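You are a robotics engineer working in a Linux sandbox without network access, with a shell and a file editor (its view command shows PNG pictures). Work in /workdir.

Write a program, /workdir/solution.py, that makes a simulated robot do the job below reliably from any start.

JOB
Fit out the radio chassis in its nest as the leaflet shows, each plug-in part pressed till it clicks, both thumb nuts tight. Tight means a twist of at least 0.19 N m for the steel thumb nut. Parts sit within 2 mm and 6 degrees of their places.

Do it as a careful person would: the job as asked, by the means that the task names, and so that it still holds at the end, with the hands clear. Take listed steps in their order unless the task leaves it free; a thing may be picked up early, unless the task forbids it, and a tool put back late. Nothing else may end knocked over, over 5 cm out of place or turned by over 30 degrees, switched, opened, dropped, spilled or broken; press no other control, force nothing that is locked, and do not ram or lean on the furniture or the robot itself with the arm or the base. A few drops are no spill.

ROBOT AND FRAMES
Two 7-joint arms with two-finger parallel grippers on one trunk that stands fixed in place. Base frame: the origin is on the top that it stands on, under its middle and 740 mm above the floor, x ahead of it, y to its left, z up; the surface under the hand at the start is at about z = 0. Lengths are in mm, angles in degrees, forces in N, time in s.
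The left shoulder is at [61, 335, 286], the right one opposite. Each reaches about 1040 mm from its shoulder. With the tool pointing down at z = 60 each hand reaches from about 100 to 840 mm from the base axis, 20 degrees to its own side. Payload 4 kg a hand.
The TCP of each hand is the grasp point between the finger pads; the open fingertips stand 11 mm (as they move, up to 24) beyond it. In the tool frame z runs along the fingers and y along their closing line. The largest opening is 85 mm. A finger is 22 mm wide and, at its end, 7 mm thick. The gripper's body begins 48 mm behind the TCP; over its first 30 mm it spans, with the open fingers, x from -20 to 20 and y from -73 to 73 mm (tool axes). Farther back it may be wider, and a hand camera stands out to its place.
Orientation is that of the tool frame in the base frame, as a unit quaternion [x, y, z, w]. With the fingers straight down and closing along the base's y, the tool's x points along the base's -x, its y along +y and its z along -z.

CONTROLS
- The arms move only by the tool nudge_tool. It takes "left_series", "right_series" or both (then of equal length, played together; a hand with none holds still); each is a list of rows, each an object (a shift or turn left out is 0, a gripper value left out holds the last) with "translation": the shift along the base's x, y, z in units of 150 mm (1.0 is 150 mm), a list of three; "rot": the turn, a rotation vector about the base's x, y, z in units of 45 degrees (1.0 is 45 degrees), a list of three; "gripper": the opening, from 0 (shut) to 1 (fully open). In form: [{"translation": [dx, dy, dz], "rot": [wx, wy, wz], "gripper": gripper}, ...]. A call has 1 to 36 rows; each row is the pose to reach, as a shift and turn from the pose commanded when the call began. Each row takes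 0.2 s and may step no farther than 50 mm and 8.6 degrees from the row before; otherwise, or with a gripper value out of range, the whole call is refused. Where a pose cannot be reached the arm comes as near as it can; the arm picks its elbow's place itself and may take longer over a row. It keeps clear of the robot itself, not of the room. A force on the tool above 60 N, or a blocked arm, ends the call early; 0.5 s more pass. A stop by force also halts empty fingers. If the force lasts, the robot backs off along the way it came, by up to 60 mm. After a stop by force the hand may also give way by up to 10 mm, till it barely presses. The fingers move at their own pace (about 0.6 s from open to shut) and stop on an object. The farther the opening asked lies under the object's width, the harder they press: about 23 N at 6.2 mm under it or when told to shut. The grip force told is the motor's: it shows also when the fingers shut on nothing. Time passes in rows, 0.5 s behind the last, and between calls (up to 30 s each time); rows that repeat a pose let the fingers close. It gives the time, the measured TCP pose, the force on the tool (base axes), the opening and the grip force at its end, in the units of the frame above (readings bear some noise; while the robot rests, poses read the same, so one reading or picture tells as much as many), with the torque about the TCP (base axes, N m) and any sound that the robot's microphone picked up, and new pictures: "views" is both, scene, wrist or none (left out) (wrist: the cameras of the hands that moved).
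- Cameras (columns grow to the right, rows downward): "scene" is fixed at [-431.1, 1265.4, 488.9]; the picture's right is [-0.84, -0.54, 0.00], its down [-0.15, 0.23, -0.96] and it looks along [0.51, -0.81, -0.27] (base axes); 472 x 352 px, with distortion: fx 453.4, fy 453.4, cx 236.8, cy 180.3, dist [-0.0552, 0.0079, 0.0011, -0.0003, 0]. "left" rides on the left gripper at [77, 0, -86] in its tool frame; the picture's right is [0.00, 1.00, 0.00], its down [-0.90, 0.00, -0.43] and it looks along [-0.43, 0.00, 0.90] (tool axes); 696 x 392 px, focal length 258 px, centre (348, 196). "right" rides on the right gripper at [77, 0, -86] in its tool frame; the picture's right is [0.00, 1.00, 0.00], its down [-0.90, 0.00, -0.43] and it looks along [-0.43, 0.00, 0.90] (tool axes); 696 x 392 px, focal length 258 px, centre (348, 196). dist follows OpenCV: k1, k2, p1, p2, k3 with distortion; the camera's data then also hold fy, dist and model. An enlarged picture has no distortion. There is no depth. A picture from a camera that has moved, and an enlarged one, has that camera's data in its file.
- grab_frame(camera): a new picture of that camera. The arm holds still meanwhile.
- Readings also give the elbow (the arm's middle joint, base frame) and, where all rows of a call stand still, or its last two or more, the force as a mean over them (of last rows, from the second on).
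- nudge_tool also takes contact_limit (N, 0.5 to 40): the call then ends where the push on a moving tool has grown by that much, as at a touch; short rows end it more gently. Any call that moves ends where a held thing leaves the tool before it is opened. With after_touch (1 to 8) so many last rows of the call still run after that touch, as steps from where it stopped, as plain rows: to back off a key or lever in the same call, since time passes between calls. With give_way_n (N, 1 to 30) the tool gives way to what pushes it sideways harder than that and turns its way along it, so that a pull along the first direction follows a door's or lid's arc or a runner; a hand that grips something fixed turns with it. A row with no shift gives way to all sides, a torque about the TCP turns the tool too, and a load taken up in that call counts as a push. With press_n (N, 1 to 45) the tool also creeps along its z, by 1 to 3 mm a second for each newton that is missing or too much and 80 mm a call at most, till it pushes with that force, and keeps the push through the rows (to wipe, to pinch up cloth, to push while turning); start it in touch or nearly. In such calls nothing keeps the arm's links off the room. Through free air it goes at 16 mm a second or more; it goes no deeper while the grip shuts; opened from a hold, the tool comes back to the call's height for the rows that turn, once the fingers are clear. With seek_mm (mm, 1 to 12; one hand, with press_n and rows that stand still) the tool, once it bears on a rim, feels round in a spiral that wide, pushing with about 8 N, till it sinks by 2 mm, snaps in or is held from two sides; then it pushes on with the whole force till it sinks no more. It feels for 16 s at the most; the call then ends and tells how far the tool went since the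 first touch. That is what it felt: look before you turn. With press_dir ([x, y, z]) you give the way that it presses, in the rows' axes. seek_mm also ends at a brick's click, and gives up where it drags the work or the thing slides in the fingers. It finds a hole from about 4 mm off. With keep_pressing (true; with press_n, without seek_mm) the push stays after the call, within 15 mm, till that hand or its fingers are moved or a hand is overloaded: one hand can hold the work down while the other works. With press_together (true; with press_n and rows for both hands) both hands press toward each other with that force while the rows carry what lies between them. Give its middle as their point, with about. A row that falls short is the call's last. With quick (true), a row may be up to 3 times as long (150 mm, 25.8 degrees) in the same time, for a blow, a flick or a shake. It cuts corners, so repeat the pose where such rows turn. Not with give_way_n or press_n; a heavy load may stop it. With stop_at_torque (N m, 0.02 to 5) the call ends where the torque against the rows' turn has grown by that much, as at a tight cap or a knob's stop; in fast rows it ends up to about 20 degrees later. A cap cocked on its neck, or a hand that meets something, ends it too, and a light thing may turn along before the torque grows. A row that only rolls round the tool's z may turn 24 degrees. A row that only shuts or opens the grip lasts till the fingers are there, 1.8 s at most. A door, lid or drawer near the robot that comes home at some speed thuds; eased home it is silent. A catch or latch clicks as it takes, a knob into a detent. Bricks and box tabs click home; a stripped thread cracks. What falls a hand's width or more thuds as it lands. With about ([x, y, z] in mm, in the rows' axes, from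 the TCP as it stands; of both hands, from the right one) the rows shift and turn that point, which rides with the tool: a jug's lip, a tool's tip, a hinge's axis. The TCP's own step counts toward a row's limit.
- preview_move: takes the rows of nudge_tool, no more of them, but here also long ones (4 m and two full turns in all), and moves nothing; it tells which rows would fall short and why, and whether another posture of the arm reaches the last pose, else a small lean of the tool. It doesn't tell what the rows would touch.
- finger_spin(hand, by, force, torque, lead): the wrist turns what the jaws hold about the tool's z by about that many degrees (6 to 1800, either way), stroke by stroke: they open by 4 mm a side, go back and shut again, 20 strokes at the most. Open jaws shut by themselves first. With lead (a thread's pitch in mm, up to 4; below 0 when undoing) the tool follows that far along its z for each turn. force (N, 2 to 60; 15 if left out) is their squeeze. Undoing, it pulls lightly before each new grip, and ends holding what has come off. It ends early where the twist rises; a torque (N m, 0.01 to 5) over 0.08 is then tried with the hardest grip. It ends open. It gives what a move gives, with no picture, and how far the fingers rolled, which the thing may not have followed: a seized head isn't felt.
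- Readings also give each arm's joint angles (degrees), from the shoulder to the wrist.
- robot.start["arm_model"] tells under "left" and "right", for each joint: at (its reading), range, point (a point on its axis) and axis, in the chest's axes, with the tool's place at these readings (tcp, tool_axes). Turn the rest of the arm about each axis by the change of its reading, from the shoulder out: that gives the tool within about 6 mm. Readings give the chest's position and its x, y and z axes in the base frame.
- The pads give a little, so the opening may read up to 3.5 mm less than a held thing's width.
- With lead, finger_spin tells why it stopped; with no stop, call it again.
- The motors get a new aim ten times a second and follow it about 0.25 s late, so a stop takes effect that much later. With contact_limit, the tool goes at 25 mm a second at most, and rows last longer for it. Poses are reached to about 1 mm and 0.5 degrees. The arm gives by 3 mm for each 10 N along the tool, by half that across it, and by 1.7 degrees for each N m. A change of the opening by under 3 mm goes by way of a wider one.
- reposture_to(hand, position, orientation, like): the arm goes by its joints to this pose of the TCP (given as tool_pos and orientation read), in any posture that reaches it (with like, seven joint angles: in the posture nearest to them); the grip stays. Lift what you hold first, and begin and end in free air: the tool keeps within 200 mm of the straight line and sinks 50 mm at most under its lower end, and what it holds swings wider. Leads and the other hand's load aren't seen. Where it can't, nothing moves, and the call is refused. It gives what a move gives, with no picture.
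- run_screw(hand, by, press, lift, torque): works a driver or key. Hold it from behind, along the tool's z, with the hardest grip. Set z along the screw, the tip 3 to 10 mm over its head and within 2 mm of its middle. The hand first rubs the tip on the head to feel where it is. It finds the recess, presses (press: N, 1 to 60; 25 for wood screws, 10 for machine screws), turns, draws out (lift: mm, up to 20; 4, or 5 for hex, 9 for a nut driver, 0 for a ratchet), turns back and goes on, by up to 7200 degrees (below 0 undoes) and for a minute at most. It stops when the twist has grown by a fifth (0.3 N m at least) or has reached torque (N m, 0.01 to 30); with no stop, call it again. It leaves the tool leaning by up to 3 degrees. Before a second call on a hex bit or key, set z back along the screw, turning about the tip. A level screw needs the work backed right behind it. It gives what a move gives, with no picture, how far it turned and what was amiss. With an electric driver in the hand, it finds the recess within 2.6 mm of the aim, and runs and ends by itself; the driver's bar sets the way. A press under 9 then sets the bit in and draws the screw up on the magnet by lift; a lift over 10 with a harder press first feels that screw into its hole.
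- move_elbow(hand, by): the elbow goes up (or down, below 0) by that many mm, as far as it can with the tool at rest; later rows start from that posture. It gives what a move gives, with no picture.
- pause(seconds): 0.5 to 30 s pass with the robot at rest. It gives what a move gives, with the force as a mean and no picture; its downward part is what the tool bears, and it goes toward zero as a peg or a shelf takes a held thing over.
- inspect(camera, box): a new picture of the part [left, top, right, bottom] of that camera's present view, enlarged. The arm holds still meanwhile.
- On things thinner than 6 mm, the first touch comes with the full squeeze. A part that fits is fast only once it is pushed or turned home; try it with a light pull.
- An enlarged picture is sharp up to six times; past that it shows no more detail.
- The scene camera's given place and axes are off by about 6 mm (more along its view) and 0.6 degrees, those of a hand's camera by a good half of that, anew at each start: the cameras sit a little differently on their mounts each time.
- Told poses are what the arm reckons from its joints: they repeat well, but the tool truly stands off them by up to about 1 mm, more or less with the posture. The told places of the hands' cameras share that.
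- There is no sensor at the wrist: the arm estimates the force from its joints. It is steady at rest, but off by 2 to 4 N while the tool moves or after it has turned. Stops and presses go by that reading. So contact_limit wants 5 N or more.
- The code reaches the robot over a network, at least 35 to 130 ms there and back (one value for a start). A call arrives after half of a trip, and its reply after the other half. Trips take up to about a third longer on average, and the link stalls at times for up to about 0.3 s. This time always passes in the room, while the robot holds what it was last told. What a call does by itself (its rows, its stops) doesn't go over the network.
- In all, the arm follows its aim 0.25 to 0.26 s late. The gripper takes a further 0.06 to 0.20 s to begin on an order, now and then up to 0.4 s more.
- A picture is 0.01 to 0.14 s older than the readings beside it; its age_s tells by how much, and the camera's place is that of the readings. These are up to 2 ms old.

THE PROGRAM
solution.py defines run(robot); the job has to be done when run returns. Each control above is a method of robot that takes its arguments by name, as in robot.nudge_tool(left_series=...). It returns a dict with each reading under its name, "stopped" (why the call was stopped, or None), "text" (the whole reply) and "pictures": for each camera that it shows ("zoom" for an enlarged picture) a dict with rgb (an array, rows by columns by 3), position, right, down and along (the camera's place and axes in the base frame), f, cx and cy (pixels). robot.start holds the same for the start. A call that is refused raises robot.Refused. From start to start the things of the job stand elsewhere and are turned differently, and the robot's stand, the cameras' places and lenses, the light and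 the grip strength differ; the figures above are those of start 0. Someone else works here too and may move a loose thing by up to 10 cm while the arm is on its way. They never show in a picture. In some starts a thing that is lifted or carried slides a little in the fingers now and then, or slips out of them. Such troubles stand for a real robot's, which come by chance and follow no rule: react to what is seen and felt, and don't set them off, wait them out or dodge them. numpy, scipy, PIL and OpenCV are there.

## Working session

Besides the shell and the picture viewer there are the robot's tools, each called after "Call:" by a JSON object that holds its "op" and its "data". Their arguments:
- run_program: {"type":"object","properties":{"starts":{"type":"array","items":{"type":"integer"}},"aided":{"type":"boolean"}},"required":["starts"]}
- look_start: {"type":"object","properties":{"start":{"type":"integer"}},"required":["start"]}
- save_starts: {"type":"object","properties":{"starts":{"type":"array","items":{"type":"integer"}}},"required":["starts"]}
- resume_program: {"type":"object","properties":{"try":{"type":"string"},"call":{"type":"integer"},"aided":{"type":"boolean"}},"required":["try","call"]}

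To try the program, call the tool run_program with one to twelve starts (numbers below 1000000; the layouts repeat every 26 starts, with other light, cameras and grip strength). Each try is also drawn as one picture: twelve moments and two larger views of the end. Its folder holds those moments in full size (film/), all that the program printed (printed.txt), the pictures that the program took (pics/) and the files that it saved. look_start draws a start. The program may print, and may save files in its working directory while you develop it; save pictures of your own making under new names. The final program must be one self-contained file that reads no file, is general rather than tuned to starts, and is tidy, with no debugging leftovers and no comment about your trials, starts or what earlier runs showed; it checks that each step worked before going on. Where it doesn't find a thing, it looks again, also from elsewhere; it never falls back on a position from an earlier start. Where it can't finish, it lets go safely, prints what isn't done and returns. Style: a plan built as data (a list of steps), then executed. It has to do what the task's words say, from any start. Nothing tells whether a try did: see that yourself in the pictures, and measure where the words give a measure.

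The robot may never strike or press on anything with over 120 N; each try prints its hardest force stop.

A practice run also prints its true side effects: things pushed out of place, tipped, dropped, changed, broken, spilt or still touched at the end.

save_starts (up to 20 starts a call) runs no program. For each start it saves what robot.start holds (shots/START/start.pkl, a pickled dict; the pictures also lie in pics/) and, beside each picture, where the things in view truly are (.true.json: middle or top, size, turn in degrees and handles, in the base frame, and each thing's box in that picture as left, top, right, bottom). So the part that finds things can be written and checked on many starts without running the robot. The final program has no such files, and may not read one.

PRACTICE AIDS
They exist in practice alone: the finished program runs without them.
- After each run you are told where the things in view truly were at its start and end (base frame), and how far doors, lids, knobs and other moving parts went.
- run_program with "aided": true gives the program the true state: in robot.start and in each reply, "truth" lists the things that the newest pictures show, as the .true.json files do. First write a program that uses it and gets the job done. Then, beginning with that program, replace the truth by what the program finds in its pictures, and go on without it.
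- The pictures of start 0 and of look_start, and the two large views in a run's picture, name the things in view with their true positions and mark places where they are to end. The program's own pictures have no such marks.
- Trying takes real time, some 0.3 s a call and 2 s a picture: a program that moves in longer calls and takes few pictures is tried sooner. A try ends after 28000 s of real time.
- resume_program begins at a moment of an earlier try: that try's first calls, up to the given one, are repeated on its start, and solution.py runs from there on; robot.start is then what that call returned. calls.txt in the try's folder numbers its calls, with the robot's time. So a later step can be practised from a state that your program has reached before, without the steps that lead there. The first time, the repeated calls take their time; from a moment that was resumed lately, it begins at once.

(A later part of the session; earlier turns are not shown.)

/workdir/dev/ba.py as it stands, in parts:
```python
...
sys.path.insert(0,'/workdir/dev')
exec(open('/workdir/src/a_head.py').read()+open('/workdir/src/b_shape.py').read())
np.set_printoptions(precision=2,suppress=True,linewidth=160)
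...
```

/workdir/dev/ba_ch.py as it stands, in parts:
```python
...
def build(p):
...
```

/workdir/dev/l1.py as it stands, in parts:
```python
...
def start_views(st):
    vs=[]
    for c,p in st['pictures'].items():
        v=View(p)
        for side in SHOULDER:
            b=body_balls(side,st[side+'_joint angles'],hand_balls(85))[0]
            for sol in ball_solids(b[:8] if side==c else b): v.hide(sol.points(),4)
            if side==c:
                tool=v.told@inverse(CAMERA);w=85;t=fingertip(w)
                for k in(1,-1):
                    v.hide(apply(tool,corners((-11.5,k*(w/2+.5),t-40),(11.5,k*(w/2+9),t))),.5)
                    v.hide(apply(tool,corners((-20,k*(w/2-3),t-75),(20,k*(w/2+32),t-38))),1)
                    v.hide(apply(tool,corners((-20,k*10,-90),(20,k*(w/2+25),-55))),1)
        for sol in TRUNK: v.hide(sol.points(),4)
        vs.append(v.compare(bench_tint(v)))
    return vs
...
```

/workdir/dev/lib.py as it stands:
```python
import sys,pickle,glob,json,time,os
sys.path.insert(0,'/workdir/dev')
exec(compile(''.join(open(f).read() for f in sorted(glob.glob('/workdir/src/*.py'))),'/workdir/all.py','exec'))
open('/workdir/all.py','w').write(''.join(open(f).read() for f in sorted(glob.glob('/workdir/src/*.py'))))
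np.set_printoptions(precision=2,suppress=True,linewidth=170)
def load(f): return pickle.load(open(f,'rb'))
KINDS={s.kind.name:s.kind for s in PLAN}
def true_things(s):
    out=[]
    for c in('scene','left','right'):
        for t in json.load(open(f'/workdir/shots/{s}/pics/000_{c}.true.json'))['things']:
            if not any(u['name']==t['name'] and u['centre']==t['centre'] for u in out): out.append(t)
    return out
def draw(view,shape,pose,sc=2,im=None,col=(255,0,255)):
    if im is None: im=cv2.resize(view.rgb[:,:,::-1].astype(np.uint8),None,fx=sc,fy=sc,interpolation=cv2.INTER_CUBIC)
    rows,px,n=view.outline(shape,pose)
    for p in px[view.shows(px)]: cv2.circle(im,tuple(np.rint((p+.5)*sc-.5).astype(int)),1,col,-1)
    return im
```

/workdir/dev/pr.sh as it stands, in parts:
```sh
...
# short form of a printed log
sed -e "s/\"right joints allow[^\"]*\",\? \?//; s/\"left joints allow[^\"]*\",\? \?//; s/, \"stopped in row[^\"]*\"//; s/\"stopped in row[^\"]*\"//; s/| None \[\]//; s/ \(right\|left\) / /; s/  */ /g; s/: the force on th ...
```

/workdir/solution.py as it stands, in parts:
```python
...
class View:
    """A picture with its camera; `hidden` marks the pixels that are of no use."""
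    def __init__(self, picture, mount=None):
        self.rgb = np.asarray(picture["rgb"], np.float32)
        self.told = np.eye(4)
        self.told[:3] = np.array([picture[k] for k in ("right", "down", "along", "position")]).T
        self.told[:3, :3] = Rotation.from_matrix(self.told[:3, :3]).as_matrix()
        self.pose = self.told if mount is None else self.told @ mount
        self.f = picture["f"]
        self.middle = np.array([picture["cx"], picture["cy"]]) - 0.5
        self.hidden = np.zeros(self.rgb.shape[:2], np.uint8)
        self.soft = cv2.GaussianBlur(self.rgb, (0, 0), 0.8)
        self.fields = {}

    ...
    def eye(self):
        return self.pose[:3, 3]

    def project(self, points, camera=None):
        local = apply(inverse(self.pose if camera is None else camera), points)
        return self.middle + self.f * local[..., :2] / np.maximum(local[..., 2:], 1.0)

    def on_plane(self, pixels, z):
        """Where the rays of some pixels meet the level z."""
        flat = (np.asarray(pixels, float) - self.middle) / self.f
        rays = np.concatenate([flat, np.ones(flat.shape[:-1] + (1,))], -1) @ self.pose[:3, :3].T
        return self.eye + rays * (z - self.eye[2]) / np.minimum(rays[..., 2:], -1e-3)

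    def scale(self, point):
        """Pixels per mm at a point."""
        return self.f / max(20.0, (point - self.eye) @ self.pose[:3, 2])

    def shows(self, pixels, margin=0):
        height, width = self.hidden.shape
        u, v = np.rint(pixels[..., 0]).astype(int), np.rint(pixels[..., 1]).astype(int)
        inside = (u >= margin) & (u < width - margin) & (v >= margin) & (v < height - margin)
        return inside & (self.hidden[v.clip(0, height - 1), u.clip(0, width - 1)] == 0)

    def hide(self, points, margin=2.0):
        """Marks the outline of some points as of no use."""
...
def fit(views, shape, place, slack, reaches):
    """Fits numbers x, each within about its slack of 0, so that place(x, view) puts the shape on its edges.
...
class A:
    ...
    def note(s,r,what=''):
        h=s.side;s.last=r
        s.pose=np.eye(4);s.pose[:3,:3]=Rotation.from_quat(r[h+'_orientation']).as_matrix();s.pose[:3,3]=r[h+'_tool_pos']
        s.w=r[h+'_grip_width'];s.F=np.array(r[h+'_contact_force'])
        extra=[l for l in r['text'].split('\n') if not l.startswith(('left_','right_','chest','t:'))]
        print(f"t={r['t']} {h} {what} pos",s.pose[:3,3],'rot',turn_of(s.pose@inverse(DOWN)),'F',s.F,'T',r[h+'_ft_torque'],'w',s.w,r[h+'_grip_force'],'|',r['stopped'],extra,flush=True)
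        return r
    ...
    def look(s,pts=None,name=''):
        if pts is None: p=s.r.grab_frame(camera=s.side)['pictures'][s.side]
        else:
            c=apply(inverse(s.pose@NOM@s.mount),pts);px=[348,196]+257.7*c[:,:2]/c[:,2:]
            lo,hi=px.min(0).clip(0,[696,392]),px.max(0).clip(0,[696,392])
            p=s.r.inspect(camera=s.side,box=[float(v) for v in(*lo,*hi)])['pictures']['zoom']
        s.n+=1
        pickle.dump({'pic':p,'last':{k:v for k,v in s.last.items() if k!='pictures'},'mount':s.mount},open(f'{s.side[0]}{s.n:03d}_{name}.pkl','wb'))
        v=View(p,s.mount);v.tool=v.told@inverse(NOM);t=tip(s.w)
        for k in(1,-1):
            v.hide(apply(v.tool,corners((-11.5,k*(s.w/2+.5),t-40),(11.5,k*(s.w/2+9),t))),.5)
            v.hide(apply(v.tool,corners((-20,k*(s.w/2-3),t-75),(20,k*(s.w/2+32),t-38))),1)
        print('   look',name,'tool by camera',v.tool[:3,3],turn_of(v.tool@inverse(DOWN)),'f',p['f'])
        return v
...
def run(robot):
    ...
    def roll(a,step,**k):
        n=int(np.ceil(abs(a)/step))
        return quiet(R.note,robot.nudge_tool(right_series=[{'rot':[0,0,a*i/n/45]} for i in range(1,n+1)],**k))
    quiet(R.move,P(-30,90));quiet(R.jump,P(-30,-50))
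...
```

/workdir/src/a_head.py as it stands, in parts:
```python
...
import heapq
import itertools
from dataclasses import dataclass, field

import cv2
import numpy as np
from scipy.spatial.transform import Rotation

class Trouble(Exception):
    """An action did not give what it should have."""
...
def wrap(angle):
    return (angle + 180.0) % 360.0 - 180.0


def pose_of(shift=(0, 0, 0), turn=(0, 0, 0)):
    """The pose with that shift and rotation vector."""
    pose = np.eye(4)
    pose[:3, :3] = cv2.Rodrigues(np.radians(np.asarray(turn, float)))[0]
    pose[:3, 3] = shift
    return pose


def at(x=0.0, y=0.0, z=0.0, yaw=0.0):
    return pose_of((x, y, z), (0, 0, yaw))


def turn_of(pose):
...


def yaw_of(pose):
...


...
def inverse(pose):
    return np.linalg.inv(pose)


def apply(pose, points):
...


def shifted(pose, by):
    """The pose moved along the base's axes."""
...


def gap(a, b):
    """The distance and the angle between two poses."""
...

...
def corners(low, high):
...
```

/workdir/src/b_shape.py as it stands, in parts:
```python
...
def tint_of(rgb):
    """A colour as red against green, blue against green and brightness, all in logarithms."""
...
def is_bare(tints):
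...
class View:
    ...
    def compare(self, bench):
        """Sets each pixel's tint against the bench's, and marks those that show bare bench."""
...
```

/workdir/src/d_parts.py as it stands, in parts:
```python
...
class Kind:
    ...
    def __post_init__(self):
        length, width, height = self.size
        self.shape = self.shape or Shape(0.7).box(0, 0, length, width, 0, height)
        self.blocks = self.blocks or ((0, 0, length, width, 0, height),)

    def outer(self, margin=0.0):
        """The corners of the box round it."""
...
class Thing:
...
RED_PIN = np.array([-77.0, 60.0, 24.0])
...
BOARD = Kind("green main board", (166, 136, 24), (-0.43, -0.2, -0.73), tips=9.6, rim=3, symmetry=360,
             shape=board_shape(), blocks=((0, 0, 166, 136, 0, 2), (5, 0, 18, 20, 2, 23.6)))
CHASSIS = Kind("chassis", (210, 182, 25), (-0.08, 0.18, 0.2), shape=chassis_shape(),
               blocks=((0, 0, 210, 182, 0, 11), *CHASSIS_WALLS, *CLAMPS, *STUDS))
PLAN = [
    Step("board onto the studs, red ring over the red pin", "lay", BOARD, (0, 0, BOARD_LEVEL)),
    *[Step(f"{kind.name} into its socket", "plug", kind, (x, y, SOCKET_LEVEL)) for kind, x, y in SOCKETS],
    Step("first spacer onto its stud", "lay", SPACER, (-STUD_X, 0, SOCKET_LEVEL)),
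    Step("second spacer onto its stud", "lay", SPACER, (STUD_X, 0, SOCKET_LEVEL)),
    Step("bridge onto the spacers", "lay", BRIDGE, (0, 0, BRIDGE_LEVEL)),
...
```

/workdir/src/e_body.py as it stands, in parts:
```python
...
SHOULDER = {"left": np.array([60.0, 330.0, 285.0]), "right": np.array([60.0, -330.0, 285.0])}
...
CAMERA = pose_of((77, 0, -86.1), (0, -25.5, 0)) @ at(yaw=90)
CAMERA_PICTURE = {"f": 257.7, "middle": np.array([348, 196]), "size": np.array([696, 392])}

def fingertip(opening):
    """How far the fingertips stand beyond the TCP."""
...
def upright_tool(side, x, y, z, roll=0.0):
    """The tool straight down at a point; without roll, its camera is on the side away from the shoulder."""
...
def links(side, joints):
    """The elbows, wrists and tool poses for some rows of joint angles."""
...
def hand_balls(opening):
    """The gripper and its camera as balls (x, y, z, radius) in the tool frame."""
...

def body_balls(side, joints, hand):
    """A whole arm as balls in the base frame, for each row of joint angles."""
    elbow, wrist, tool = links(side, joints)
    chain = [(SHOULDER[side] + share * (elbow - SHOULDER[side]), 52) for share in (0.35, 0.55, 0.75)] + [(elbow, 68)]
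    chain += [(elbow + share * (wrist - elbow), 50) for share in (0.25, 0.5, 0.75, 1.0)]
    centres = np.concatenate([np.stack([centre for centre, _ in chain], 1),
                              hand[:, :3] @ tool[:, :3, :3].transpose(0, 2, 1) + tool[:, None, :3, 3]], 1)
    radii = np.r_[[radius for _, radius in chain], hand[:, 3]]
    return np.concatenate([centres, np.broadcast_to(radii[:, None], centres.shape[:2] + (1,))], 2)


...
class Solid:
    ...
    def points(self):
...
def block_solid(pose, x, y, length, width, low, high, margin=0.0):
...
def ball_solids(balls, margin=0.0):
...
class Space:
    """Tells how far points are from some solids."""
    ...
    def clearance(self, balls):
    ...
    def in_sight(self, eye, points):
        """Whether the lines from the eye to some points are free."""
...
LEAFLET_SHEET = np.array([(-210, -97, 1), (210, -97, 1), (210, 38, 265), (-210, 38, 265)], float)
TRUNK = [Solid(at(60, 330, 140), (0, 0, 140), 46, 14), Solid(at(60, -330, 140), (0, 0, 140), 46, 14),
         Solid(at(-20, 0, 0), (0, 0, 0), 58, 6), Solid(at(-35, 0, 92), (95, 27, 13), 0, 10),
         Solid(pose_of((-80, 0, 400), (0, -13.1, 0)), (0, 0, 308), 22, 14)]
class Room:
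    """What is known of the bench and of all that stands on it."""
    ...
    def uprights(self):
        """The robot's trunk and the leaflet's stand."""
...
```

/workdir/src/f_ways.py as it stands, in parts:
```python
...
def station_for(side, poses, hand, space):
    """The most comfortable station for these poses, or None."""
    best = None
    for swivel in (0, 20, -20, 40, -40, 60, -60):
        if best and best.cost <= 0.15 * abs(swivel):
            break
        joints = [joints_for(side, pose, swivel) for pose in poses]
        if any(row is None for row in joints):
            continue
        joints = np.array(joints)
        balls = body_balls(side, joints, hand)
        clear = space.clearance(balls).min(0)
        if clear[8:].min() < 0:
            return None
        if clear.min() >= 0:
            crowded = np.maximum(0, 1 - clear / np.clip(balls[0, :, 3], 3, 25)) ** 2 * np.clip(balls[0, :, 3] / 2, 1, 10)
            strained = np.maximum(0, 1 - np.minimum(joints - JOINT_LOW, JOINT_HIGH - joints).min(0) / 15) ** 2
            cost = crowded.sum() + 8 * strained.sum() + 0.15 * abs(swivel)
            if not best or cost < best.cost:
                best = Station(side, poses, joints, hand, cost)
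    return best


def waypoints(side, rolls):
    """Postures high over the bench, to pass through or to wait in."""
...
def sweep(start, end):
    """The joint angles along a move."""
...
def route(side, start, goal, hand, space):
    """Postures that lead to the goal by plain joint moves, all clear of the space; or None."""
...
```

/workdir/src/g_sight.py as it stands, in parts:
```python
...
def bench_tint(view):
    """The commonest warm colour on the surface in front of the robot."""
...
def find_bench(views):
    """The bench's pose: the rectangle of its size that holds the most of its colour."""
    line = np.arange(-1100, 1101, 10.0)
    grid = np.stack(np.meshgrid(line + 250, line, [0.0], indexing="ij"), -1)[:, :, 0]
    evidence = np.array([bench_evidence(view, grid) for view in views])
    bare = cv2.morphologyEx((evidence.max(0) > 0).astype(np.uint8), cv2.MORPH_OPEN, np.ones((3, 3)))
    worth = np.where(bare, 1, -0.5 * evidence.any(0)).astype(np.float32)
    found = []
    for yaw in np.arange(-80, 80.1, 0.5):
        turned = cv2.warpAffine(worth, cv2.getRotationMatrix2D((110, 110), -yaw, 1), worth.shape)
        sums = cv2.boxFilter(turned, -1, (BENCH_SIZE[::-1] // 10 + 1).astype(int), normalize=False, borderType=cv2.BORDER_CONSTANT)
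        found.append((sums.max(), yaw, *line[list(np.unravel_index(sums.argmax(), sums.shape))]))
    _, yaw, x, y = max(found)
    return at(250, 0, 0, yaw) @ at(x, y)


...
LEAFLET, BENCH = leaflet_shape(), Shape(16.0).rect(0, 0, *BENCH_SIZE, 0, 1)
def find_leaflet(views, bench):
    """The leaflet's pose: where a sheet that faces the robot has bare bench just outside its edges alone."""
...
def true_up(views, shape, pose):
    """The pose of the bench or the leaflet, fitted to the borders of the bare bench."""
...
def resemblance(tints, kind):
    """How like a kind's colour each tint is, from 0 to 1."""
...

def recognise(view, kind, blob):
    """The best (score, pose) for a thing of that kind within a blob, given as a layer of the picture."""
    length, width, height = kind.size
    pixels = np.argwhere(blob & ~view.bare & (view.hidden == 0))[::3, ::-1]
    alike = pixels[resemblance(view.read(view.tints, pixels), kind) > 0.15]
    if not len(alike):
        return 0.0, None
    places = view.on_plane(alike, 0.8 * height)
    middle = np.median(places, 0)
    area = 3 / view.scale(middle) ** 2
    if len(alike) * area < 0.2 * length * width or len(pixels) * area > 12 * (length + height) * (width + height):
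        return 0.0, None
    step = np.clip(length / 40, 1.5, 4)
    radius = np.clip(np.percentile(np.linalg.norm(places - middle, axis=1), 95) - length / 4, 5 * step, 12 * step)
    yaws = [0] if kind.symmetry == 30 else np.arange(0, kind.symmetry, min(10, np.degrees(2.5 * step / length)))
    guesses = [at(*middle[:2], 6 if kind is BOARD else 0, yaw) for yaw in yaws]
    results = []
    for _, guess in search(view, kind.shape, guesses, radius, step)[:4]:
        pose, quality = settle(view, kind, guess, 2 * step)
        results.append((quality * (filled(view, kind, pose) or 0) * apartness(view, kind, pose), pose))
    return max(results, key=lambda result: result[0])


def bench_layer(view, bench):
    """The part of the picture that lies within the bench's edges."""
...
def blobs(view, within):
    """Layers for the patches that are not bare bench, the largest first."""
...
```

```bash
cd /workdir; cat > src/h_arm.py <<'E'


# ---------------------------------------------------------------- one arm

class Arm:
    """An arm with its gripper and camera. Its poses are given as its camera sees the room."""

    def __init__(self, robot, side):
        self.robot, self.side = robot, side
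        self.mount = np.eye(4)      # how the camera sits off its told place
        self.offsets = []           # the tool's place by the camera's data less its reading
        self.bench = None           # the bench's tint in this camera
        self.sounds = []
        self.load = self.held = None
        self.read(robot.start)
        self.aim = self.reading

    def read(self, reply):
        self.reading = pose_of(reply[f"{self.side}_tool_pos"])
        self.reading[:3, :3] = Rotation.from_quat(reply[f"{self.side}_orientation"]).as_matrix()
        self.joints = np.array(reply[f"{self.side}_joint angles"], float)
        self.opening = reply[f"{self.side}_grip_width"]
        self.stopped = reply["stopped"]
        self.sounds += re.findall(r"snap|click|pop|thud", " ".join(re.findall(r"heard:.*", reply["text"])))

    def call(self, control, **arguments):
        try:
            reply = getattr(self.robot, control)(**arguments)
        except self.robot.Refused as refusal:
            raise Trouble(f"the robot refused a move: {refusal}") from None
        self.read(reply)
        return reply

    @property
    def bias(self):
        return np.mean(self.offsets[-6:], 0) if self.offsets else np.zeros(3)

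    @property
    def pose(self):
        return shifted(self.reading, self.bias)

    def check(self, goal):
        """Makes sure that the tool has come to its goal and still holds its load."""
        distance, angle = gap(self.reading, goal)
        self.aim = self.reading if self.stopped or distance > 4 or angle > 3 else goal
        if self.load and self.opening < 0.5 * min(self.load.kind.size):
            raise Trouble(f"the {self.load.kind.name} left the fingers")
        return self.aim is goal

    def swing(self, pose, joints):
        """Goes to a pose by the joints."""
        goal = shifted(pose, -self.bias)
        self.call("reposture_to", hand=self.side, position=goal[:3, 3].tolist(),
                  orientation=Rotation.from_matrix(goal[:3, :3]).as_quat().tolist(), like=joints.tolist())
        if not self.check(goal):
            raise Trouble(f"the arm did not reach its posture: {self.stopped}")

    def shift(self, pose, step, opening=None, **limits):
        """Goes straight to a pose, in rows of that length; tells whether it got there."""
        goal = shifted(pose, -self.bias)
        way, turn = goal[:3, 3] - self.aim[:3, 3], turn_of(goal @ inverse(self.aim))
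        count = int(np.clip(np.ceil(max(np.linalg.norm(way) / step, np.linalg.norm(turn) / 6)), 1, 35))
        rows = [{"translation": (way * share / 150).tolist(), "rot": (turn * share / 45).tolist()}
                for share in [*np.arange(1, count + 1) / count, 1]]
        if opening is not None:
            rows[0]["gripper"] = opening / 85
        self.call("nudge_tool", **{f"{self.side}_series": rows}, **limits)
        return self.check(goal)

    def move(self, pose, step=25.0, opening=None):
        if not self.shift(pose, step, opening):
            raise Trouble(f"the hand did not reach its place: {self.stopped}")

    def rise(self, height, step=25.0):
        self.move(shifted(self.aim, self.bias + height * Z), step)

    def push(self, pose, force, step):
        """Goes straight down to a pose till it meets that force; tells whether it met it."""
        if self.shift(pose, step, contact_limit=force):
            return False
        self.aim = shifted(pose, [-self.bias[0], -self.bias[1], self.reading[2, 3] - pose[2, 3]])
        return True

    def feel(self, pose, force, step):
        """Like push, but a stop counts only when it comes twice at one height."""
        height = np.inf
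        while self.push(pose, force, step):
            if self.reading[2, 3] > height - 0.8:
                return True
            height = self.reading[2, 3]
        return False

    def grip(self, opening):
        self.call("nudge_tool", **{f"{self.side}_series": [{"gripper": opening / 85}] * 3})

    def rest(self):
        self.call("pause", seconds=0.5)

    def picture(self, points=None):
        """A view from the camera, enlarged to some points if they are given, with the fingers marked."""
        if points is None:
            picture = self.call("grab_frame", camera=self.side)["pictures"][self.side]
        else:
            local = apply(inverse(self.pose @ CAMERA @ self.mount), points)
            pixels = (PICTURE / 2 + FOCAL_LENGTH * local[:, :2] / np.maximum(local[:, 2:], 10)).clip(0, PICTURE)
            box = np.r_[np.minimum(pixels.min(0), PICTURE - 16), np.maximum(pixels.max(0), pixels.min(0) + 16).clip(0, PICTURE)]
            picture = self.call("inspect", camera=self.side, box=box.tolist())["pictures"]["zoom"]
        view = View(picture, self.mount)
        self.offsets.append((view.told @ inverse(CAMERA))[:3, 3] - self.reading[:3, 3])
        self.hide_fingers(view)
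        return view

    def hide_fingers(self, view):
        tool, tip, half = view.told @ inverse(CAMERA), fingertip(self.opening), self.opening / 2
        for s in (1, -1):
            view.hide(apply(tool, corners((-11.5, s * (half + 0.5), tip - 40), (11.5, s * (half + 9), tip))), 0.5)
            view.hide(apply(tool, corners((-20, s * (half - 3), tip - 75), (20, s * (half + 32), tip - 38))), 1)
            view.hide(apply(tool, corners((-20, 0, -90), (20, s * (half + 25), -46))), 1)

    def balls(self):
        return body_balls(self.side, self.joints, hand_balls(self.opening))[0]

    def carrying(self):
        """The hand with its load, as balls in the tool frame."""
        hand = hand_balls(self.opening)
        if not self.load:
            return hand
        length, width, _ = self.load.kind.size
        foot = [(x, y, 4) for x in np.linspace(-length / 2, length / 2, 2 + length // 20)
                for y in np.linspace(-width / 2, width / 2, 2 + width // 20)]
        return np.vstack([hand, np.c_[apply(self.held, foot), np.full(len(foot), 4)]])
E
python3 - <<'E'
p='/workdir/src/e_body.py';s=open(p).read()
s=s.replace('''CAMERA_PICTURE = {"f": 257.7, "middle": np.array([348, 196]), "size": np.array([696, 392])}''','''FOCAL_LENGTH, PICTURE = 257.7, np.array([696, 392])''')
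open(p,'w').write(s)
p='/workdir/src/a_head.py';s=open(p).read()
s=s.replace('import itertools\n','import itertools\nimport re\n').replace('dataclass, field','dataclass').replace('from scipy.spatial.transform','from scipy.spatial.distance import cdist\nfrom scipy.spatial.transform')
open(p,'w').write(s)
E
cat > src/i_cell.py <<'E'


# ---------------------------------------------------------------- both arms in the room: moving and looking

SURVEY_HEIGHT = 340.0
RECOGNISED = 0.42       # the least score at which a thing counts as found


class Cell:
    """The robot in its room: brings the arms about safely and keeps track of where things are."""

    def __init__(self, robot):
        self.arms = {side: Arm(robot, side) for side in SHOULDER}
        self.shunned = []
        views = [self.start_view(name, picture) for name, picture in robot.start["pictures"].items()]
        bench = true_up(views, BENCH, find_bench(views))
        self.room = Room(bench, true_up(views, LEAFLET, find_leaflet(views, bench)))
        grid = [(x, y, 0) for x in range(-380, 381, 20) for y in range(-580, 581, 20)]
        cells = apply(bench, grid)
        near = np.min([np.linalg.norm((cells - shoulder)[:, :2], axis=1) for shoulder in SHOULDER.values()], 0) < 850
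        self.cells = cells[near & (Space(self.room.uprights()).distance(cells + 10 * Z) > 0)]
        self.seen_bare = np.zeros(len(self.cells), bool)
        self.outlooks = [(side, pose, self.covered_from(pose)) for side, pose in self.outlook_poses()]
        self.wide_views = []

    def start_view(self, name, picture):
        view = View(picture)
        if name in self.arms:
            self.arms[name].hide_fingers(view)
        self.hide_robot(view, name)
        bench = bench_tint(view)
        if name in self.arms:
            self.arms[name].bench = bench
        return view.compare(bench)

    def hide_robot(self, view, camera):
        for side, arm in self.arms.items():
            for solid in ball_solids(arm.balls()[:ARM_BALLS if side == camera else None]):
                view.hide(solid.points(), 8)
        for solid in TRUNK:
            view.hide(solid.points(), 3)

    def other(self, arm):
        return next(other for other in self.arms.values() if other is not arm)

    # moving

    def travel(self, station):
        """Brings an arm to the first pose of a station; the other one gives way."""
        arm = self.arms[station.side]
        hand, solids = arm.carrying(), self.room.solids(without=arm.load)
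        try:
            way = route(arm.side, arm.joints, station.joints[0], hand, Space(solids))
            if way is not None:
                track = np.vstack([sweep(a, b)[::2] for a, b in zip([arm.joints, *way], way)] + [station.joints])
                self.give_way(self.other(arm), body_balls(arm.side, track, hand).reshape(-1, 4))
                way = route(arm.side, arm.joints, station.joints[0], hand, Space(solids + ball_solids(self.other(arm).balls(), 10)))
            if way is None:
                raise Trouble("there is no free way for the arm")
            self.follow(arm, way[:-1])
            arm.swing(station.poses[0], station.joints[0])
        except Trouble:
            self.shunned.append((station.side, station.poses[0]))
            raise
        return arm

    @staticmethod
    def follow(arm, way):
        for joints in way:
            arm.swing(links(arm.side, joints)[2][0], joints)

    def give_way(self, arm, needed):
        """Takes an idle arm to a posture well away from some balls, unless it is already."""
        hand = arm.carrying()

        def room_left(joints):
            balls = body_balls(arm.side, joints, hand)[0]
            return (cdist(balls[:, :3], needed[:, :3]) - balls[:, 3:] - needed[:, 3]).min()

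        def worth(joints):
            tool = links(arm.side, joints)[2][0, :3, 3]
            aside = min(500, np.linalg.norm((tool - self.room.bench[:3, 3])[:2])) + 0.3 * tool[2]
            return min(90, room_left(joints)) + 0.1 * aside - 0.1 * np.abs(joints - arm.joints).max()

        now = room_left(arm.joints)
        if now > 50:
            return
        space = Space(self.room.solids() + ball_solids(self.other(arm).balls(), 10))
        places = [joints for joints in waypoints(arm.side, {np.clip(arm.joints[6], -100, 100)})
                  if space.clearance(body_balls(arm.side, joints, hand)).min() > 15 and room_left(joints) > now + 8]
        for joints in sorted(places, key=worth, reverse=True)[:4]:
            way = route(arm.side, arm.joints, joints, hand, space)
            if way is not None:
                return self.follow(arm, way)

    # looking

    def look(self, arm, points=None, without=None):
        """A view in which the robot, the leaflet and the known things but one are marked as of no use."""
        view = arm.picture(points)
        self.hide_robot(view, arm.side)
        view.compare(arm.bench)
        if points is None and arm.pose[2, 3] > 250:
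            self.wide_views.append(copy.deepcopy(view))
            self.room.bench = true_up(self.wide_views, BENCH, self.room.bench)
            self.room.leaflet = true_up(self.wide_views, LEAFLET, self.room.leaflet)
        view.hide(apply(self.room.leaflet, np.vstack([LEAFLET_SHEET, LEAFLET_SHEET[:2] * [1, -1, 0]])), 4)
        for thing in self.room.things:
            if thing is not without:
                self.hide_thing(view, thing)
        return view

    @staticmethod
    def hide_thing(view, thing):
        for block in thing.kind.blocks + (((0, 0, 166, 136, 0, 9),) if thing.kind is BOARD else ()):
            view.hide(block_solid(thing.pose, *block).points(), 3)

    @staticmethod
    def outlook_poses():
        for side, azimuth, reach, roll in itertools.product(SHOULDER, range(-120, 121, 20), (260, 380, 500, 610), (0, 80, -80, 160, -160)):
            yield side, upright_tool(side, *apply(at(*SHOULDER[side][:2], SURVEY_HEIGHT, azimuth), reach * X), roll)

    def covered_from(self, pose):
        """Which cells of the bench the camera would show well from a tool pose."""
        camera = pose @ CAMERA
        local = apply(inverse(camera), self.cells)
        pixels = PICTURE / 2 + FOCAL_LENGTH * local[:, :2] / np.maximum(local[:, 2:], 1)
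        covered = ((pixels > 25) & (pixels < [670, 220])).all(1) & steep(camera[:3, 3], self.cells)
        covered[covered] = Space(self.room.uprights()).in_sight(camera[:3, 3], self.cells[covered] + 20 * Z)
        return covered

    def missing(self, kinds):
        """Those of a list of kinds, which may repeat, that are not among the known things."""
        known = [thing.kind for thing in self.room.things]
        return [kind for kind in dict.fromkeys(kinds) if known.count(kind) < kinds.count(kind)]

    def survey(self, kinds, around=None, spread=150.0, tries=14):
        """Looks over the bench, first round a place if one is given, till things of all these kinds are known."""
        interest = np.ones(len(self.cells))
        if around is not None:
            interest = 0.01 + np.exp(-0.5 * (np.linalg.norm((self.cells - around)[:, :2], axis=1) / spread) ** 2)
        outlooks = list(self.outlooks)
        for _ in range(tries):
            if not self.missing(kinds):
                return
            station, covered = self.best_outlook(outlooks, interest)
            try:
                arm = self.travel(station)
            except Trouble as trouble:
                note("survey trouble", trouble)  # dev
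                continue
            arm.rest()
            interest *= np.where(self.scan(arm, kinds), 0.01, np.where(covered, 0.4, 1))
        if self.missing(kinds):
            raise Trouble("not found: " + ", ".join(kind.name for kind in self.missing(kinds)))

    def best_outlook(self, outlooks, interest):
        """Takes the most telling outlook that can be reached off the list."""
        def worth(outlook):
            side, pose, covered = outlook
            distance, angle = gap(self.arms[side].pose, pose)
            return interest[covered].sum() / (1 + distance / 2500 + angle / 900)

        space = Space(self.room.solids())
        outlooks.sort(key=worth)
        while outlooks:
            side, pose, covered = outlooks.pop()
            station = station_for(side, [pose], hand_balls(self.arms[side].opening), space)
            if station and station.cost < 8:
                return station, covered
        raise Trouble("there is no place left to look from")

    def scan(self, arm, kinds):
        """Looks closely at each unknown patch in view; gives the cells that are then accounted for."""
        view = self.look(arm)
        within, unclear = bench_layer(view, self.room.bench), np.zeros_like(view.hidden)
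        while self.missing(kinds):
            blob = next(iter(blobs(view, within & (unclear == 0))), None)
            if blob is None:
                break
            pixels = np.argwhere(blob)[:, ::-1]
            thing = None
            if steep(view.eye, view.on_plane(pixels.mean(0), 0), 50) and any(
                    could_be(view, kind, pixels) for kind in self.missing(kinds)):
                thing = self.identify(arm, view, blob, kinds)
            if thing:
                self.room.things.append(thing)
                self.hide_thing(view, thing)
            else:
                unclear |= cv2.dilate(blob.astype(np.uint8), np.ones((3, 3)))
        pixels = view.project(self.cells)
        plain = cv2.erode((within & view.bare & (view.hidden == 0)).astype(np.uint8), np.ones((9, 9)))
        self.seen_bare |= view.shows(pixels) & (view.read(plain, pixels) > 0)
        known = Space(self.room.solids()[3:]).distance(self.cells + 5 * Z) < 0
        note("scan", [kind.name for kind in self.missing(kinds)], self.room.bench[:2, 3], self.room.leaflet[:2, 3])  # dev
        return known | view.shows(pixels) & (view.read(plain, pixels) > 0) & steep(view.eye, self.cells)

    def identify(self, arm, view, blob, kinds):
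        """The thing that a patch shows in an enlarged picture, or None."""
        pixels = np.argwhere(blob)[:, ::-1]
        room = 14 * view.scale(view.on_plane(pixels.mean(0), 0))
        close = self.look(arm, view.on_plane(corners(pixels.min(0) - room, pixels.max(0) + room), 0))
        layer = view.read(cv2.dilate(blob.astype(np.uint8), np.ones((3, 3))), view.project(close.on_plane(close.pixels(), 0))) > 0
        results = [(*recognise(close, kind, layer), kind) for kind in self.missing(kinds)]
        score, pose, kind = max(results, key=lambda result: result[0])
        note("identify", view.on_plane(pixels.mean(0), 10), [(k.name, round(s, 2)) for s, _, k in results if s > 0.02])  # dev
        keep("blob", (close, layer, [(s, p, k.name) for s, p, k in results]))  # dev
        return Thing(kind, pose) if score > RECOGNISED else None

    def calibrate(self, arm, chassis):
        """Finds how the camera sits on the hand, and the chassis's exact place, from views of it from all round."""
        views, space = [], Space(self.room.solids())
        shifts = sorted(itertools.product(range(-60, 61, 30), range(-60, 61, 30), (0, 50)), key=np.linalg.norm)
        for roll in sorted((-135, -45, 45, 135), reverse=bool(arm.joints[6] > 0)):
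            poses = (upright_tool(arm.side, *chassis.pose[:3, 3] + shift + 170 * Z, roll) @ at(-10) for shift in shifts)
            stations = (station_for(arm.side, [pose], hand_balls(arm.opening), space) for pose in poses)
            station = next((station for station in stations if station and station.cost < 8), None)
            if station:
                self.travel(station).rest()
                views.append(self.look(arm, apply(chassis.pose, CHASSIS.outer(6)), without=chassis))

        def place(x, view):
            return view.pose @ inverse(view.told @ pose_of(x[3:6], x[6:9])) @ chassis.pose @ at(x[0], x[1], 0, x[2])

        if len(views) < 3:
            raise Trouble("the chassis cannot be seen from enough sides")
        x, quality = fit(views, CHASSIS.shape, place, (10, 10, 3, 4, 4, 4, 0.5, 0.5, 0.5), (8, 6, 4, 3, 2, 1.5, 1, 0.6, 0.4))
        note("calibrate", x, quality)  # dev
        if quality < 0.5:
            raise Trouble("the chassis does not show clearly")
        arm.mount, pose = pose_of(x[3:6], x[6:9]), chassis.pose @ at(x[0], x[1], 0, x[2])
        for view in views:
            view.pose = view.told @ arm.mount
        chassis.pose = arm.chassis = max((pose, pose @ at(yaw=180)), key=lambda pose: redness(views, apply(pose, RED_PIN)))
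        note("chassis", chassis.pose[:3, 3], yaw_of(chassis.pose), [redness(views, apply(p, RED_PIN)) for p in (pose, pose @ at(yaw=180))])  # dev
        self.wide_views = []
E
python3 - <<'E'
p='/workdir/src/g_sight.py';s=open(p).read()
a=s.index('def recognise');b=s.index('    step = np.clip(length')
s=s[:a]+'''def could_be(view, kind, pixels):
    """Those of a patch's pixels that have a kind's colour, if the patch may well hold such a thing; or None."""
    length, width, height = kind.size
    alike = pixels[resemblance(view.read(view.tints, pixels), kind) > 0.15]
    area = view.scale(view.on_plane(pixels.mean(0), 0)) ** -2
    fits = len(alike) * area > 0.15 * length * width and len(pixels) * area < 12 * (length + height) * (width + height)
    return alike.tolist() if fits else None


def recognise(view, kind, blob):
    """The best (score, pose) for a thing of that kind within a patch, given as a layer of the picture."""
    length, _, height = kind.size
    pixels = np.argwhere(blob & ~view.bare & (view.hidden == 0))[:, ::-1]
    alike = len(pixels) and could_be(view, kind, pixels)
    if not alike:
        return 0.0, None
    places = view.on_plane(alike[::3], 0.8 * height)
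    middle = np.median(places, 0)
'''+s[b:]
s+='''

def steep(eye, points, angle=42):
    """Whether points are seen from no farther off the vertical than that."""
    return np.linalg.norm((points - eye)[..., :2], axis=-1) < eye[2] * np.tan(np.radians(angle))


def redness(views, point):
    """How red the pictures are round a point."""
    spots = point + np.array(list(itertools.product((-1.5, 0, 1.5), repeat=3)))
    return sum(view.read(view.tints, view.project(spots))[:, 0].max() for view in views if view.shows(view.project(point)))
'''
open(p,'w').write(s)
p='/workdir/src/e_body.py';s=open(p).read()
s=s.replace('''def body_balls(side''','''ARM_BALLS = 8


def body_balls(side''').replace('''for each row of joint angles."""
    elbow''','''for each row of joint angles; the hand's come last."""
    elbow''')
open(p,'w').write(s)
p='/workdir/src/f_ways.py';s=open(p).read()
s=s.replace('clear[8:]','clear[ARM_BALLS:]').replace('[:, 8:]','[:, ARM_BALLS:]')
open(p,'w').write(s)
p='/workdir/src/h_arm.py';s=open(p).read()
s=s.replace("        self.sounds = []\n","        self.chassis = None         # where this arm finds the chassis\n        self.sounds = []\n")
open(p,'w').write(s)
p='/workdir/src/d_parts.py';s=open(p).read()
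s=s.replace("self.blocks = self.blocks or ((0, 0, length, width, 0, height),)","self.blocks = self.blocks or ((0, 0, length, width, 0, height),)")
open(p,'w').write(s)
E
cat > dev/wrap.py <<'E'


# ---- development wrapper
import pickle, time, traceback
np.set_printoptions(precision=2, suppress=True, linewidth=200)
LOG = None; NOW = [0.0]; COUNT = [0]; CALLS = [0]; TRUTH = [None]
def note(*a):
    LOG.write(f"[{NOW[0]:.0f} #{CALLS[0]}] " + " ".join(str(x) for x in a).replace('np.float64', '').replace('np.float32', '').replace('array', '') + "\n"); LOG.flush()
def slim(x):
    if isinstance(x, View):
        return dict(view=1, jpg=cv2.imencode('.png', x.rgb.astype(np.uint8))[1], told=x.told, pose=x.pose, f=x.f, middle=x.middle, hidden=np.packbits(x.hidden > 0),
                    bench=None if x.tints is None else tint_of(x.soft[0, 0]) - x.tints[0, 0])
    if isinstance(x, np.ndarray) and x.dtype == bool and x.ndim == 2: return dict(bits=np.packbits(x), shape=x.shape)
    if isinstance(x, (list, tuple)): return [slim(y) for y in x]
    return x
def keep(name, data):
    COUNT[0] += 1
    pickle.dump((slim(data), TRUTH[0]), open(f"{COUNT[0]:03d}_{name}.pkl", "wb")); note("   kept", f"{COUNT[0]:03d}_{name}")
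class Proxy:
    def __init__(s, robot): s.r = robot; s.start = robot.start; s.Refused = robot.Refused
    def __getattr__(s, name):
        def call(**k):
            side = k.get('hand') or k.get('camera') or ('left' if 'left_series' in k else 'right' if 'right_series' in k else s.side)
            s.side = side
            try: r = getattr(s.r, name)(**k)
            except s.r.Refused as e:
                note('   REFUSED', name, k.get('position'), k.get('like'), e); raise
            NOW[0] = r['t']; CALLS[0] += 1; TRUTH[0] = r.get('truth', TRUTH[0])
            if name not in ('grab_frame', 'inspect', 'pause'):
                extra = [l for l in r['text'].split('\n') if not l.startswith(('left_', 'right_', 'chest', 't:', 'stopped in', 'left joints', 'right joints', 'truth'))]
                rows = k.get(side + '_series')
                what = f"{np.array(rows[-1].get('translation', [0, 0, 0])) * 150} g={rows[0].get('gripper', -1 / 85) * 85:.0f} lim={k.get('contact_limit')}" if rows else np.round(k['like']).astype(int) if 'like' in k else {a: b for a, b in k.items() if a != 'hand'}
                note('     ', side[0], name[:5], what, '->', r[side + '_tool_pos'], 'w', r[side + '_grip_width'], 'F', r[side + '_contact_force'], *([np.round(r[side + '_joint angles']).astype(int)] if not rows else []), (r['stopped'] or '')[:150], *extra)
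            return r
        return call
plain_run = globals().get('run')
def survey_only(robot):
    cell = Cell(robot)
    cell.survey([CHASSIS], cell.room.bench[:3, 3], 100)
    chassis = cell.room.things[0]
    for arm in sorted(cell.arms.values(), key=lambda arm: np.linalg.norm((arm.pose - chassis.pose)[:2, 3])): cell.calibrate(arm, chassis)
    try: cell.survey([step.kind for step in PLAN])
    finally:
        pickle.dump((cell.room.bench, cell.room.leaflet, [(t.kind.name, t.pose) for t in cell.room.things], cell.cells, cell.seen_bare), open('room.pkl', 'wb'))
        print('found', len(cell.room.things), 'at', NOW[0])
def run(robot):
    global LOG
    LOG = open('log.txt', 'w'); t = time.time()
    try: MAIN(Proxy(robot))
    except Exception: traceback.print_exc(); note(traceback.format_exc())
    print('robot time', NOW[0], 'real', round(time.time() - t), 'cpu', round(time.process_time()))
E
cat > build.sh <<'E'
#!/bin/bash
# build.sh final | MAIN
cd /workdir
if [ "$1" = final ]; then cat src/*.py | grep -v '# dev$' > solution.py; else (cat src/*.py dev/wrap.py; cat $2 </dev/null; echo "MAIN = $1") > solution.py; fi
python3 -c "import ast;ast.parse(open('solution.py').read())"
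E
chmod +x build.sh; ./build.sh survey_only; cat >> dev/lib.py <<'E'
def note(*a): pass
def keep(*a): pass
def fat(x):
    if isinstance(x,dict) and 'view' in x:
        v=View(dict(rgb=cv2.imdecode(x['jpg'],1),right=x['told'][:3,0],down=x['told'][:3,1],along=x['told'][:3,2],position=x['told'][:3,3],f=x['f'],cx=x['middle'][0]+.5,cy=x['middle'][1]+.5))
        v.pose=x['pose'];v.hidden=np.unpackbits(x['hidden'])[:v.hidden.size].reshape(v.hidden.shape)
        if x['bench'] is not None: v.tints=tint_of(v.soft)-x['bench'];v.bare=is_bare(v.tints)
        return v
    if isinstance(x,dict) and 'bits' in x: return np.unpackbits(x['bits'])[:np.prod(x['shape'])].reshape(x['shape'])>0
    if isinstance(x,list): return [fat(y) for y in x]
    return x
def kept(f):
    d,t=load(f);return fat(d),t
KINDS['chassis']=CHASSIS
E
cd dev; cat > m1.py <<'E'
from lib import *
class R:
    start=load('/workdir/shots/14/start.pkl');Refused=Exception
t=time.time();c=Cell(R());print(time.time()-t,len(c.cells),len(c.outlooks))
s,cov=c.best_outlook(list(c.outlooks),np.ones(len(c.cells)));print(s.side,s.joints,cov.sum(),time.time()-t)
a=c.arms[s.side];print(route(s.side,a.joints,s.joints[0],a.carrying(),Space(c.room.solids())),time.time()-t)
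E
python3 m1.py
```

```text
3.555279493331909 1994 520
right [[-20.    26.23  -0.    66.14  -0.    87.63 160.  ]] 545 3.6149508953094482
[[-20.    26.23  -0.    66.14  -0.    87.63 160.  ]] 3.651233673095703
```

Call:
{"op": "run_program", "data": {"starts": [0,4,14], "aided": true}}

```text
start 0: the program ran to its end; ended at 21 s after 3 calls; force stops 0; side effects: none; picture: runs/018_start0/film.png
truly, at the start (base frame, mm): green main board middle [275.0, 349.0, 24.0], turned -14.0 degrees; white spacer middle [429.0, 195.0, 16.0], turned 52.0 degrees; white spacer middle [427.0, 317.0, 16.0], turned -9.0 degrees; hold-down bridge middle [365.0, -30.0, 8.0], turned 12.0 degrees; brown power connector middle [482.0, 457.0, 12.0], turned 123.0 degrees; grey speaker connector middle [577.0, 477.0, 12.0], turned 27.0 degrees; yellow phone connector middle [325.0, 542.0, 12.0], turned -85.0 degrees; blue wireless module middle [280.0, 36.0, 15.0], turned -54.0 degrees; black heat sink middle [84.0, 65.0, 13.0], turned 137.0 degrees; orange relay middle [175.0, -109.0, 11.0], turned 96.0 degrees; orange relay middle [499.0, -301.0, 11.0], turned -111.0 degrees; red blade fuse middle [481.0, -195.0, 10.0], turned 114.0 degrees; steel thumb nut middle [442.0, 89.0, 9.0], turned -176.0 degrees; steel thumb nut middle [485.0, -72.0, 9.0], turned -1.0 degrees; leaflet middle [610.0, 206.0, 133.0], turned -94.0 degrees
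truly, at the end (base frame, mm): green main board middle [275.0, 349.0, 24.0], turned -14.0 degrees; white spacer middle [429.0, 195.0, 16.0], turned 52.0 degrees; white spacer middle [427.0, 317.0, 16.0], turned -9.0 degrees; hold-down bridge middle [365.0, -30.0, 8.0], turned 12.0 degrees; brown power connector middle [482.0, 457.0, 12.0], turned 123.0 degrees; grey speaker connector middle [577.0, 477.0, 12.0], turned 27.0 degrees; yellow phone connector middle [325.0, 542.0, 12.0], turned -85.0 degrees; silver tuner middle [163.0, 17.0, 15.0], turned 127.0 degrees; blue wireless module middle [280.0, 36.0, 15.0], turned -54.0 degrees; black heat sink middle [84.0, 65.0, 13.0], turned 137.0 degrees; orange relay middle [175.0, -109.0, 11.0], turned 96.0 degrees; orange relay middle [499.0, -301.0, 11.0], turned -111.0 degrees; red blade fuse middle [481.0, -195.0, 10.0], turned 114.0 degrees; steel thumb nut middle [442.0, 89.0, 9.0], turned -176.0 degrees; steel thumb nut middle [485.0, -72.0, 9.0], turned -1.0 degrees; leaflet middle [610.0, 206.0, 133.0], turned -94.0 degrees
Traceback (most recent call last):
  File "solution.py", line 1409, in run
    try: MAIN(Proxy(robot))
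         ~~~~^^^^^^^^^^^^^^
  File "solution.py", line 1399, in survey_only
    cell.survey([CHASSIS], cell.room.bench[:3, 3], 100)
    ~~~~~~~~~~~^^^^^^^^^^^^^^^^^^^^^^^^^^^^^^^^^^^^^^^^
  File "solution.py", line 1277, in survey
    interest *= np.where(self.scan(arm, kinds), 0.01, np.where(covered, 0.4, 1))
                         ~~~~~~~~~^^^^^^^^^^^^
  File "solution.py", line 1299, in scan
    view = self.look(arm)
  File "solution.py", line 1224, in look
    view = arm.picture(points)
  File "solution.py", line 1095, in picture
    picture = self.call("grab_frame", camera=self.side)["pictures"][self.side]
              ~~~~~~~~~^^^^^^^^^^^^^^^^^^^^^^^^^^^^^^^^
  File "solution.py", line 1021, in call
    reply = getattr(self.robot, control)(**arguments)
  File "solution.py", line 1388, in call
    NOW[0] = r['t']; CALLS[0] += 1; TRUTH[0] = r.get('truth', TRUTH[0])
             ~^^^^^
KeyError: 't'
robot time 21.0 real 19 cpu 5

start 4: the program ran to its end; ended at 7 s after 3 calls; force stops 0; side effects: none; picture: runs/018_start4/film.png
truly, at the start (base frame, mm): green main board middle [222.0, 71.0, 24.0], turned 93.0 degrees; white spacer middle [63.0, 200.0, 16.0], turned 66.0 degrees; white spacer middle [327.0, 102.0, 16.0], turned 164.0 degrees; hold-down bridge middle [341.0, -87.0, 8.0], turned -95.0 degrees; brown power connector middle [70.0, 108.0, 12.0], turned -120.0 degrees; grey speaker connector middle [231.0, 391.0, 12.0], turned 152.0 degrees; yellow phone connector middle [73.0, 254.0, 12.0], turned -69.0 degrees; silver tuner middle [338.0, -211.0, 15.0], turned -120.0 degrees; blue wireless module middle [150.0, -505.0, 15.0], turned 94.0 degrees; black heat sink middle [344.0, -448.0, 13.0], turned 138.0 degrees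; gold shield can middle [287.0, -308.0, 8.0], turned -32.0 degrees; orange relay middle [-39.0, -257.0, 11.0], turned 12.0 degrees; orange relay middle [211.0, -293.0, 11.0], turned 82.0 degrees; green blade fuse middle [278.0, -345.0, 10.0], turned -25.0 degrees; steel thumb nut middle [220.0, -341.0, 9.0], turned -41.0 degrees; steel thumb nut middle [402.0, -426.0, 9.0], turned -123.0 degrees
truly, at the end (base frame, mm): green main board middle [222.0, 71.0, 24.0], turned 93.0 degrees; white spacer middle [63.0, 200.0, 16.0], turned 66.0 degrees; white spacer middle [327.0, 102.0, 16.0], turned 164.0 degrees; hold-down bridge middle [341.0, -87.0, 8.0], turned -95.0 degrees; brown power connector middle [70.0, 108.0, 12.0], turned -120.0 degrees; grey speaker connector middle [231.0, 391.0, 12.0], turned 152.0 degrees; yellow phone connector middle [73.0, 254.0, 12.0], turned -69.0 degrees; silver tuner middle [338.0, -211.0, 15.0], turned -120.0 degrees; black heat sink middle [344.0, -448.0, 13.0], turned 138.0 degrees; gold shield can middle [287.0, -308.0, 8.0], turned -32.0 degrees; orange relay middle [-39.0, -257.0, 11.0], turned 12.0 degrees; orange relay middle [211.0, -293.0, 11.0], turned 82.0 degrees; red blade fuse middle [168.0, -333.0, 10.0], turned -54.0 degrees; green blade fuse middle [278.0, -345.0, 10.0], turned -25.0 degrees; steel thumb nut middle [220.0, -341.0, 9.0], turned -41.0 degrees; steel thumb nut middle [402.0, -426.0, 9.0], turned -123.0 degrees
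Traceback (most recent call last):
  File "solution.py", line 1409, in run
    try: MAIN(Proxy(robot))
         ~~~~^^^^^^^^^^^^^^
  File "solution.py", line 1399, in survey_only
    cell.survey([CHASSIS], cell.room.bench[:3, 3], 100)
    ~~~~~~~~~~~^^^^^^^^^^^^^^^^^^^^^^^^^^^^^^^^^^^^^^^^
  File "solution.py", line 1277, in survey
    interest *= np.where(self.scan(arm, kinds), 0.01, np.where(covered, 0.4, 1))
                         ~~~~~~~~~^^^^^^^^^^^^
  File "solution.py", line 1299, in scan
    view = self.look(arm)
  File "solution.py", line 1224, in look
    view = arm.picture(points)
  File "solution.py", line 1095, in picture
    picture = self.call("grab_frame", camera=self.side)["pictures"][self.side]
              ~~~~~~~~~^^^^^^^^^^^^^^^^^^^^^^^^^^^^^^^^
  File "solution.py", line 1021, in call
    reply = getattr(self.robot, control)(**arguments)
  File "solution.py", line 1388, in call
    NOW[0] = r['t']; CALLS[0] += 1; TRUTH[0] = r.get('truth', TRUTH[0])
             ~^^^^^
KeyError: 't'
robot time 6.8 real 11 cpu 4

start 14: the program ran to its end; ended at 7 s after 3 calls; force stops 0; side effects: none; picture: runs/018_start14/film.png
truly, at the start (base frame, mm): green main board middle [100.0, 130.0, 12.0], turned -19.0 degrees; white spacer middle [-170.0, 129.0, 16.0], turned -11.0 degrees; white spacer middle [-64.0, -249.0, 16.0], turned -95.0 degrees; hold-down bridge middle [255.0, -541.0, 8.0], turned 135.0 degrees; brown power connector middle [-78.0, 53.0, 12.0], turned -160.0 degrees; grey speaker connector middle [-26.0, -180.0, 12.0], turned -23.0 degrees; yellow phone connector middle [47.0, -203.0, 12.0], turned 147.0 degrees; silver tuner middle [423.0, -303.0, 15.0], turned 110.0 degrees; blue wireless module middle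 [366.0, -405.0, 15.0], turned -141.0 degrees; black heat sink middle [681.0, -404.0, 13.0], turned -75.0 degrees; gold shield can middle [608.0, -467.0, 8.0], turned 69.0 degrees; orange relay middle [381.0, -464.0, 11.0], turned 148.0 degrees; orange relay middle [385.0, -151.0, 11.0], turned 171.0 degrees; red blade fuse middle [536.0, -337.0, 10.0], turned 54.0 degrees; green blade fuse middle [417.0, -508.0, 10.0], turned -77.0 degrees; steel thumb nut middle [383.0, -332.0, 9.0], turned -61.0 degrees
truly, at the end (base frame, mm): green main board middle [100.0, 130.0, 12.0], turned -19.0 degrees; white spacer middle [-170.0, 129.0, 16.0], turned -11.0 degrees; white spacer middle [-64.0, -249.0, 16.0], turned -95.0 degrees; hold-down bridge middle [255.0, -541.0, 8.0], turned 135.0 degrees; brown power connector middle [-78.0, 53.0, 12.0], turned -160.0 degrees; grey speaker connector middle [-26.0, -180.0, 12.0], turned -23.0 degrees; yellow phone connector middle [47.0, -203.0, 12.0], turned 147.0 degrees; silver tuner middle [423.0, -303.0, 15.0], turned 110.0 degrees; blue wireless module middle [366.0, -405.0, 15.0], turned -141.0 degrees; black heat sink middle [681.0, -404.0, 13.0], turned -75.0 degrees; gold shield can middle [608.0, -467.0, 8.0], turned 69.0 degrees; orange relay middle [381.0, -464.0, 11.0], turned 148.0 degrees; orange relay middle [385.0, -151.0, 11.0], turned 171.0 degrees; red blade fuse middle [536.0, -337.0, 10.0], turned 54.0 degrees; green blade fuse middle [417.0, -508.0, 10.0], turned -77.0 degrees; steel thumb nut middle [383.0, -332.0, 9.0], turned -61.0 degrees
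Traceback (most recent call last):
  File "solution.py", line 1409, in run
    try: MAIN(Proxy(robot))
         ~~~~^^^^^^^^^^^^^^
  File "solution.py", line 1399, in survey_only
    cell.survey([CHASSIS], cell.room.bench[:3, 3], 100)
    ~~~~~~~~~~~^^^^^^^^^^^^^^^^^^^^^^^^^^^^^^^^^^^^^^^^
  File "solution.py", line 1277, in survey
    interest *= np.where(self.scan(arm, kinds), 0.01, np.where(covered, 0.4, 1))
                         ~~~~~~~~~^^^^^^^^^^^^
  File "solution.py", line 1299, in scan
    view = self.look(arm)
  File "solution.py", line 1224, in look
    view = arm.picture(points)
  File "solution.py", line 1095, in picture
    picture = self.call("grab_frame", camera=self.side)["pictures"][self.side]
              ~~~~~~~~~^^^^^^^^^^^^^^^^^^^^^^^^^^^^^^^^
  File "solution.py", line 1021, in call
    reply = getattr(self.robot, control)(**arguments)
  File "solution.py", line 1388, in call
    NOW[0] = r['t']; CALLS[0] += 1; TRUTH[0] = r.get('truth', TRUTH[0])
             ~^^^^^
KeyError: 't'
robot time 7.0 real 10 cpu 4
```

```bash
ls /workdir/runs
```

```text
002_start1
004_start0
005_start1
006_start1
007_start1
008_start1
009_start1
010_start1
011_start1
012_start1
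013_start1
014_start1
015_start1
016_start1
017_start1
018_start0
018_start14
018_start4
```

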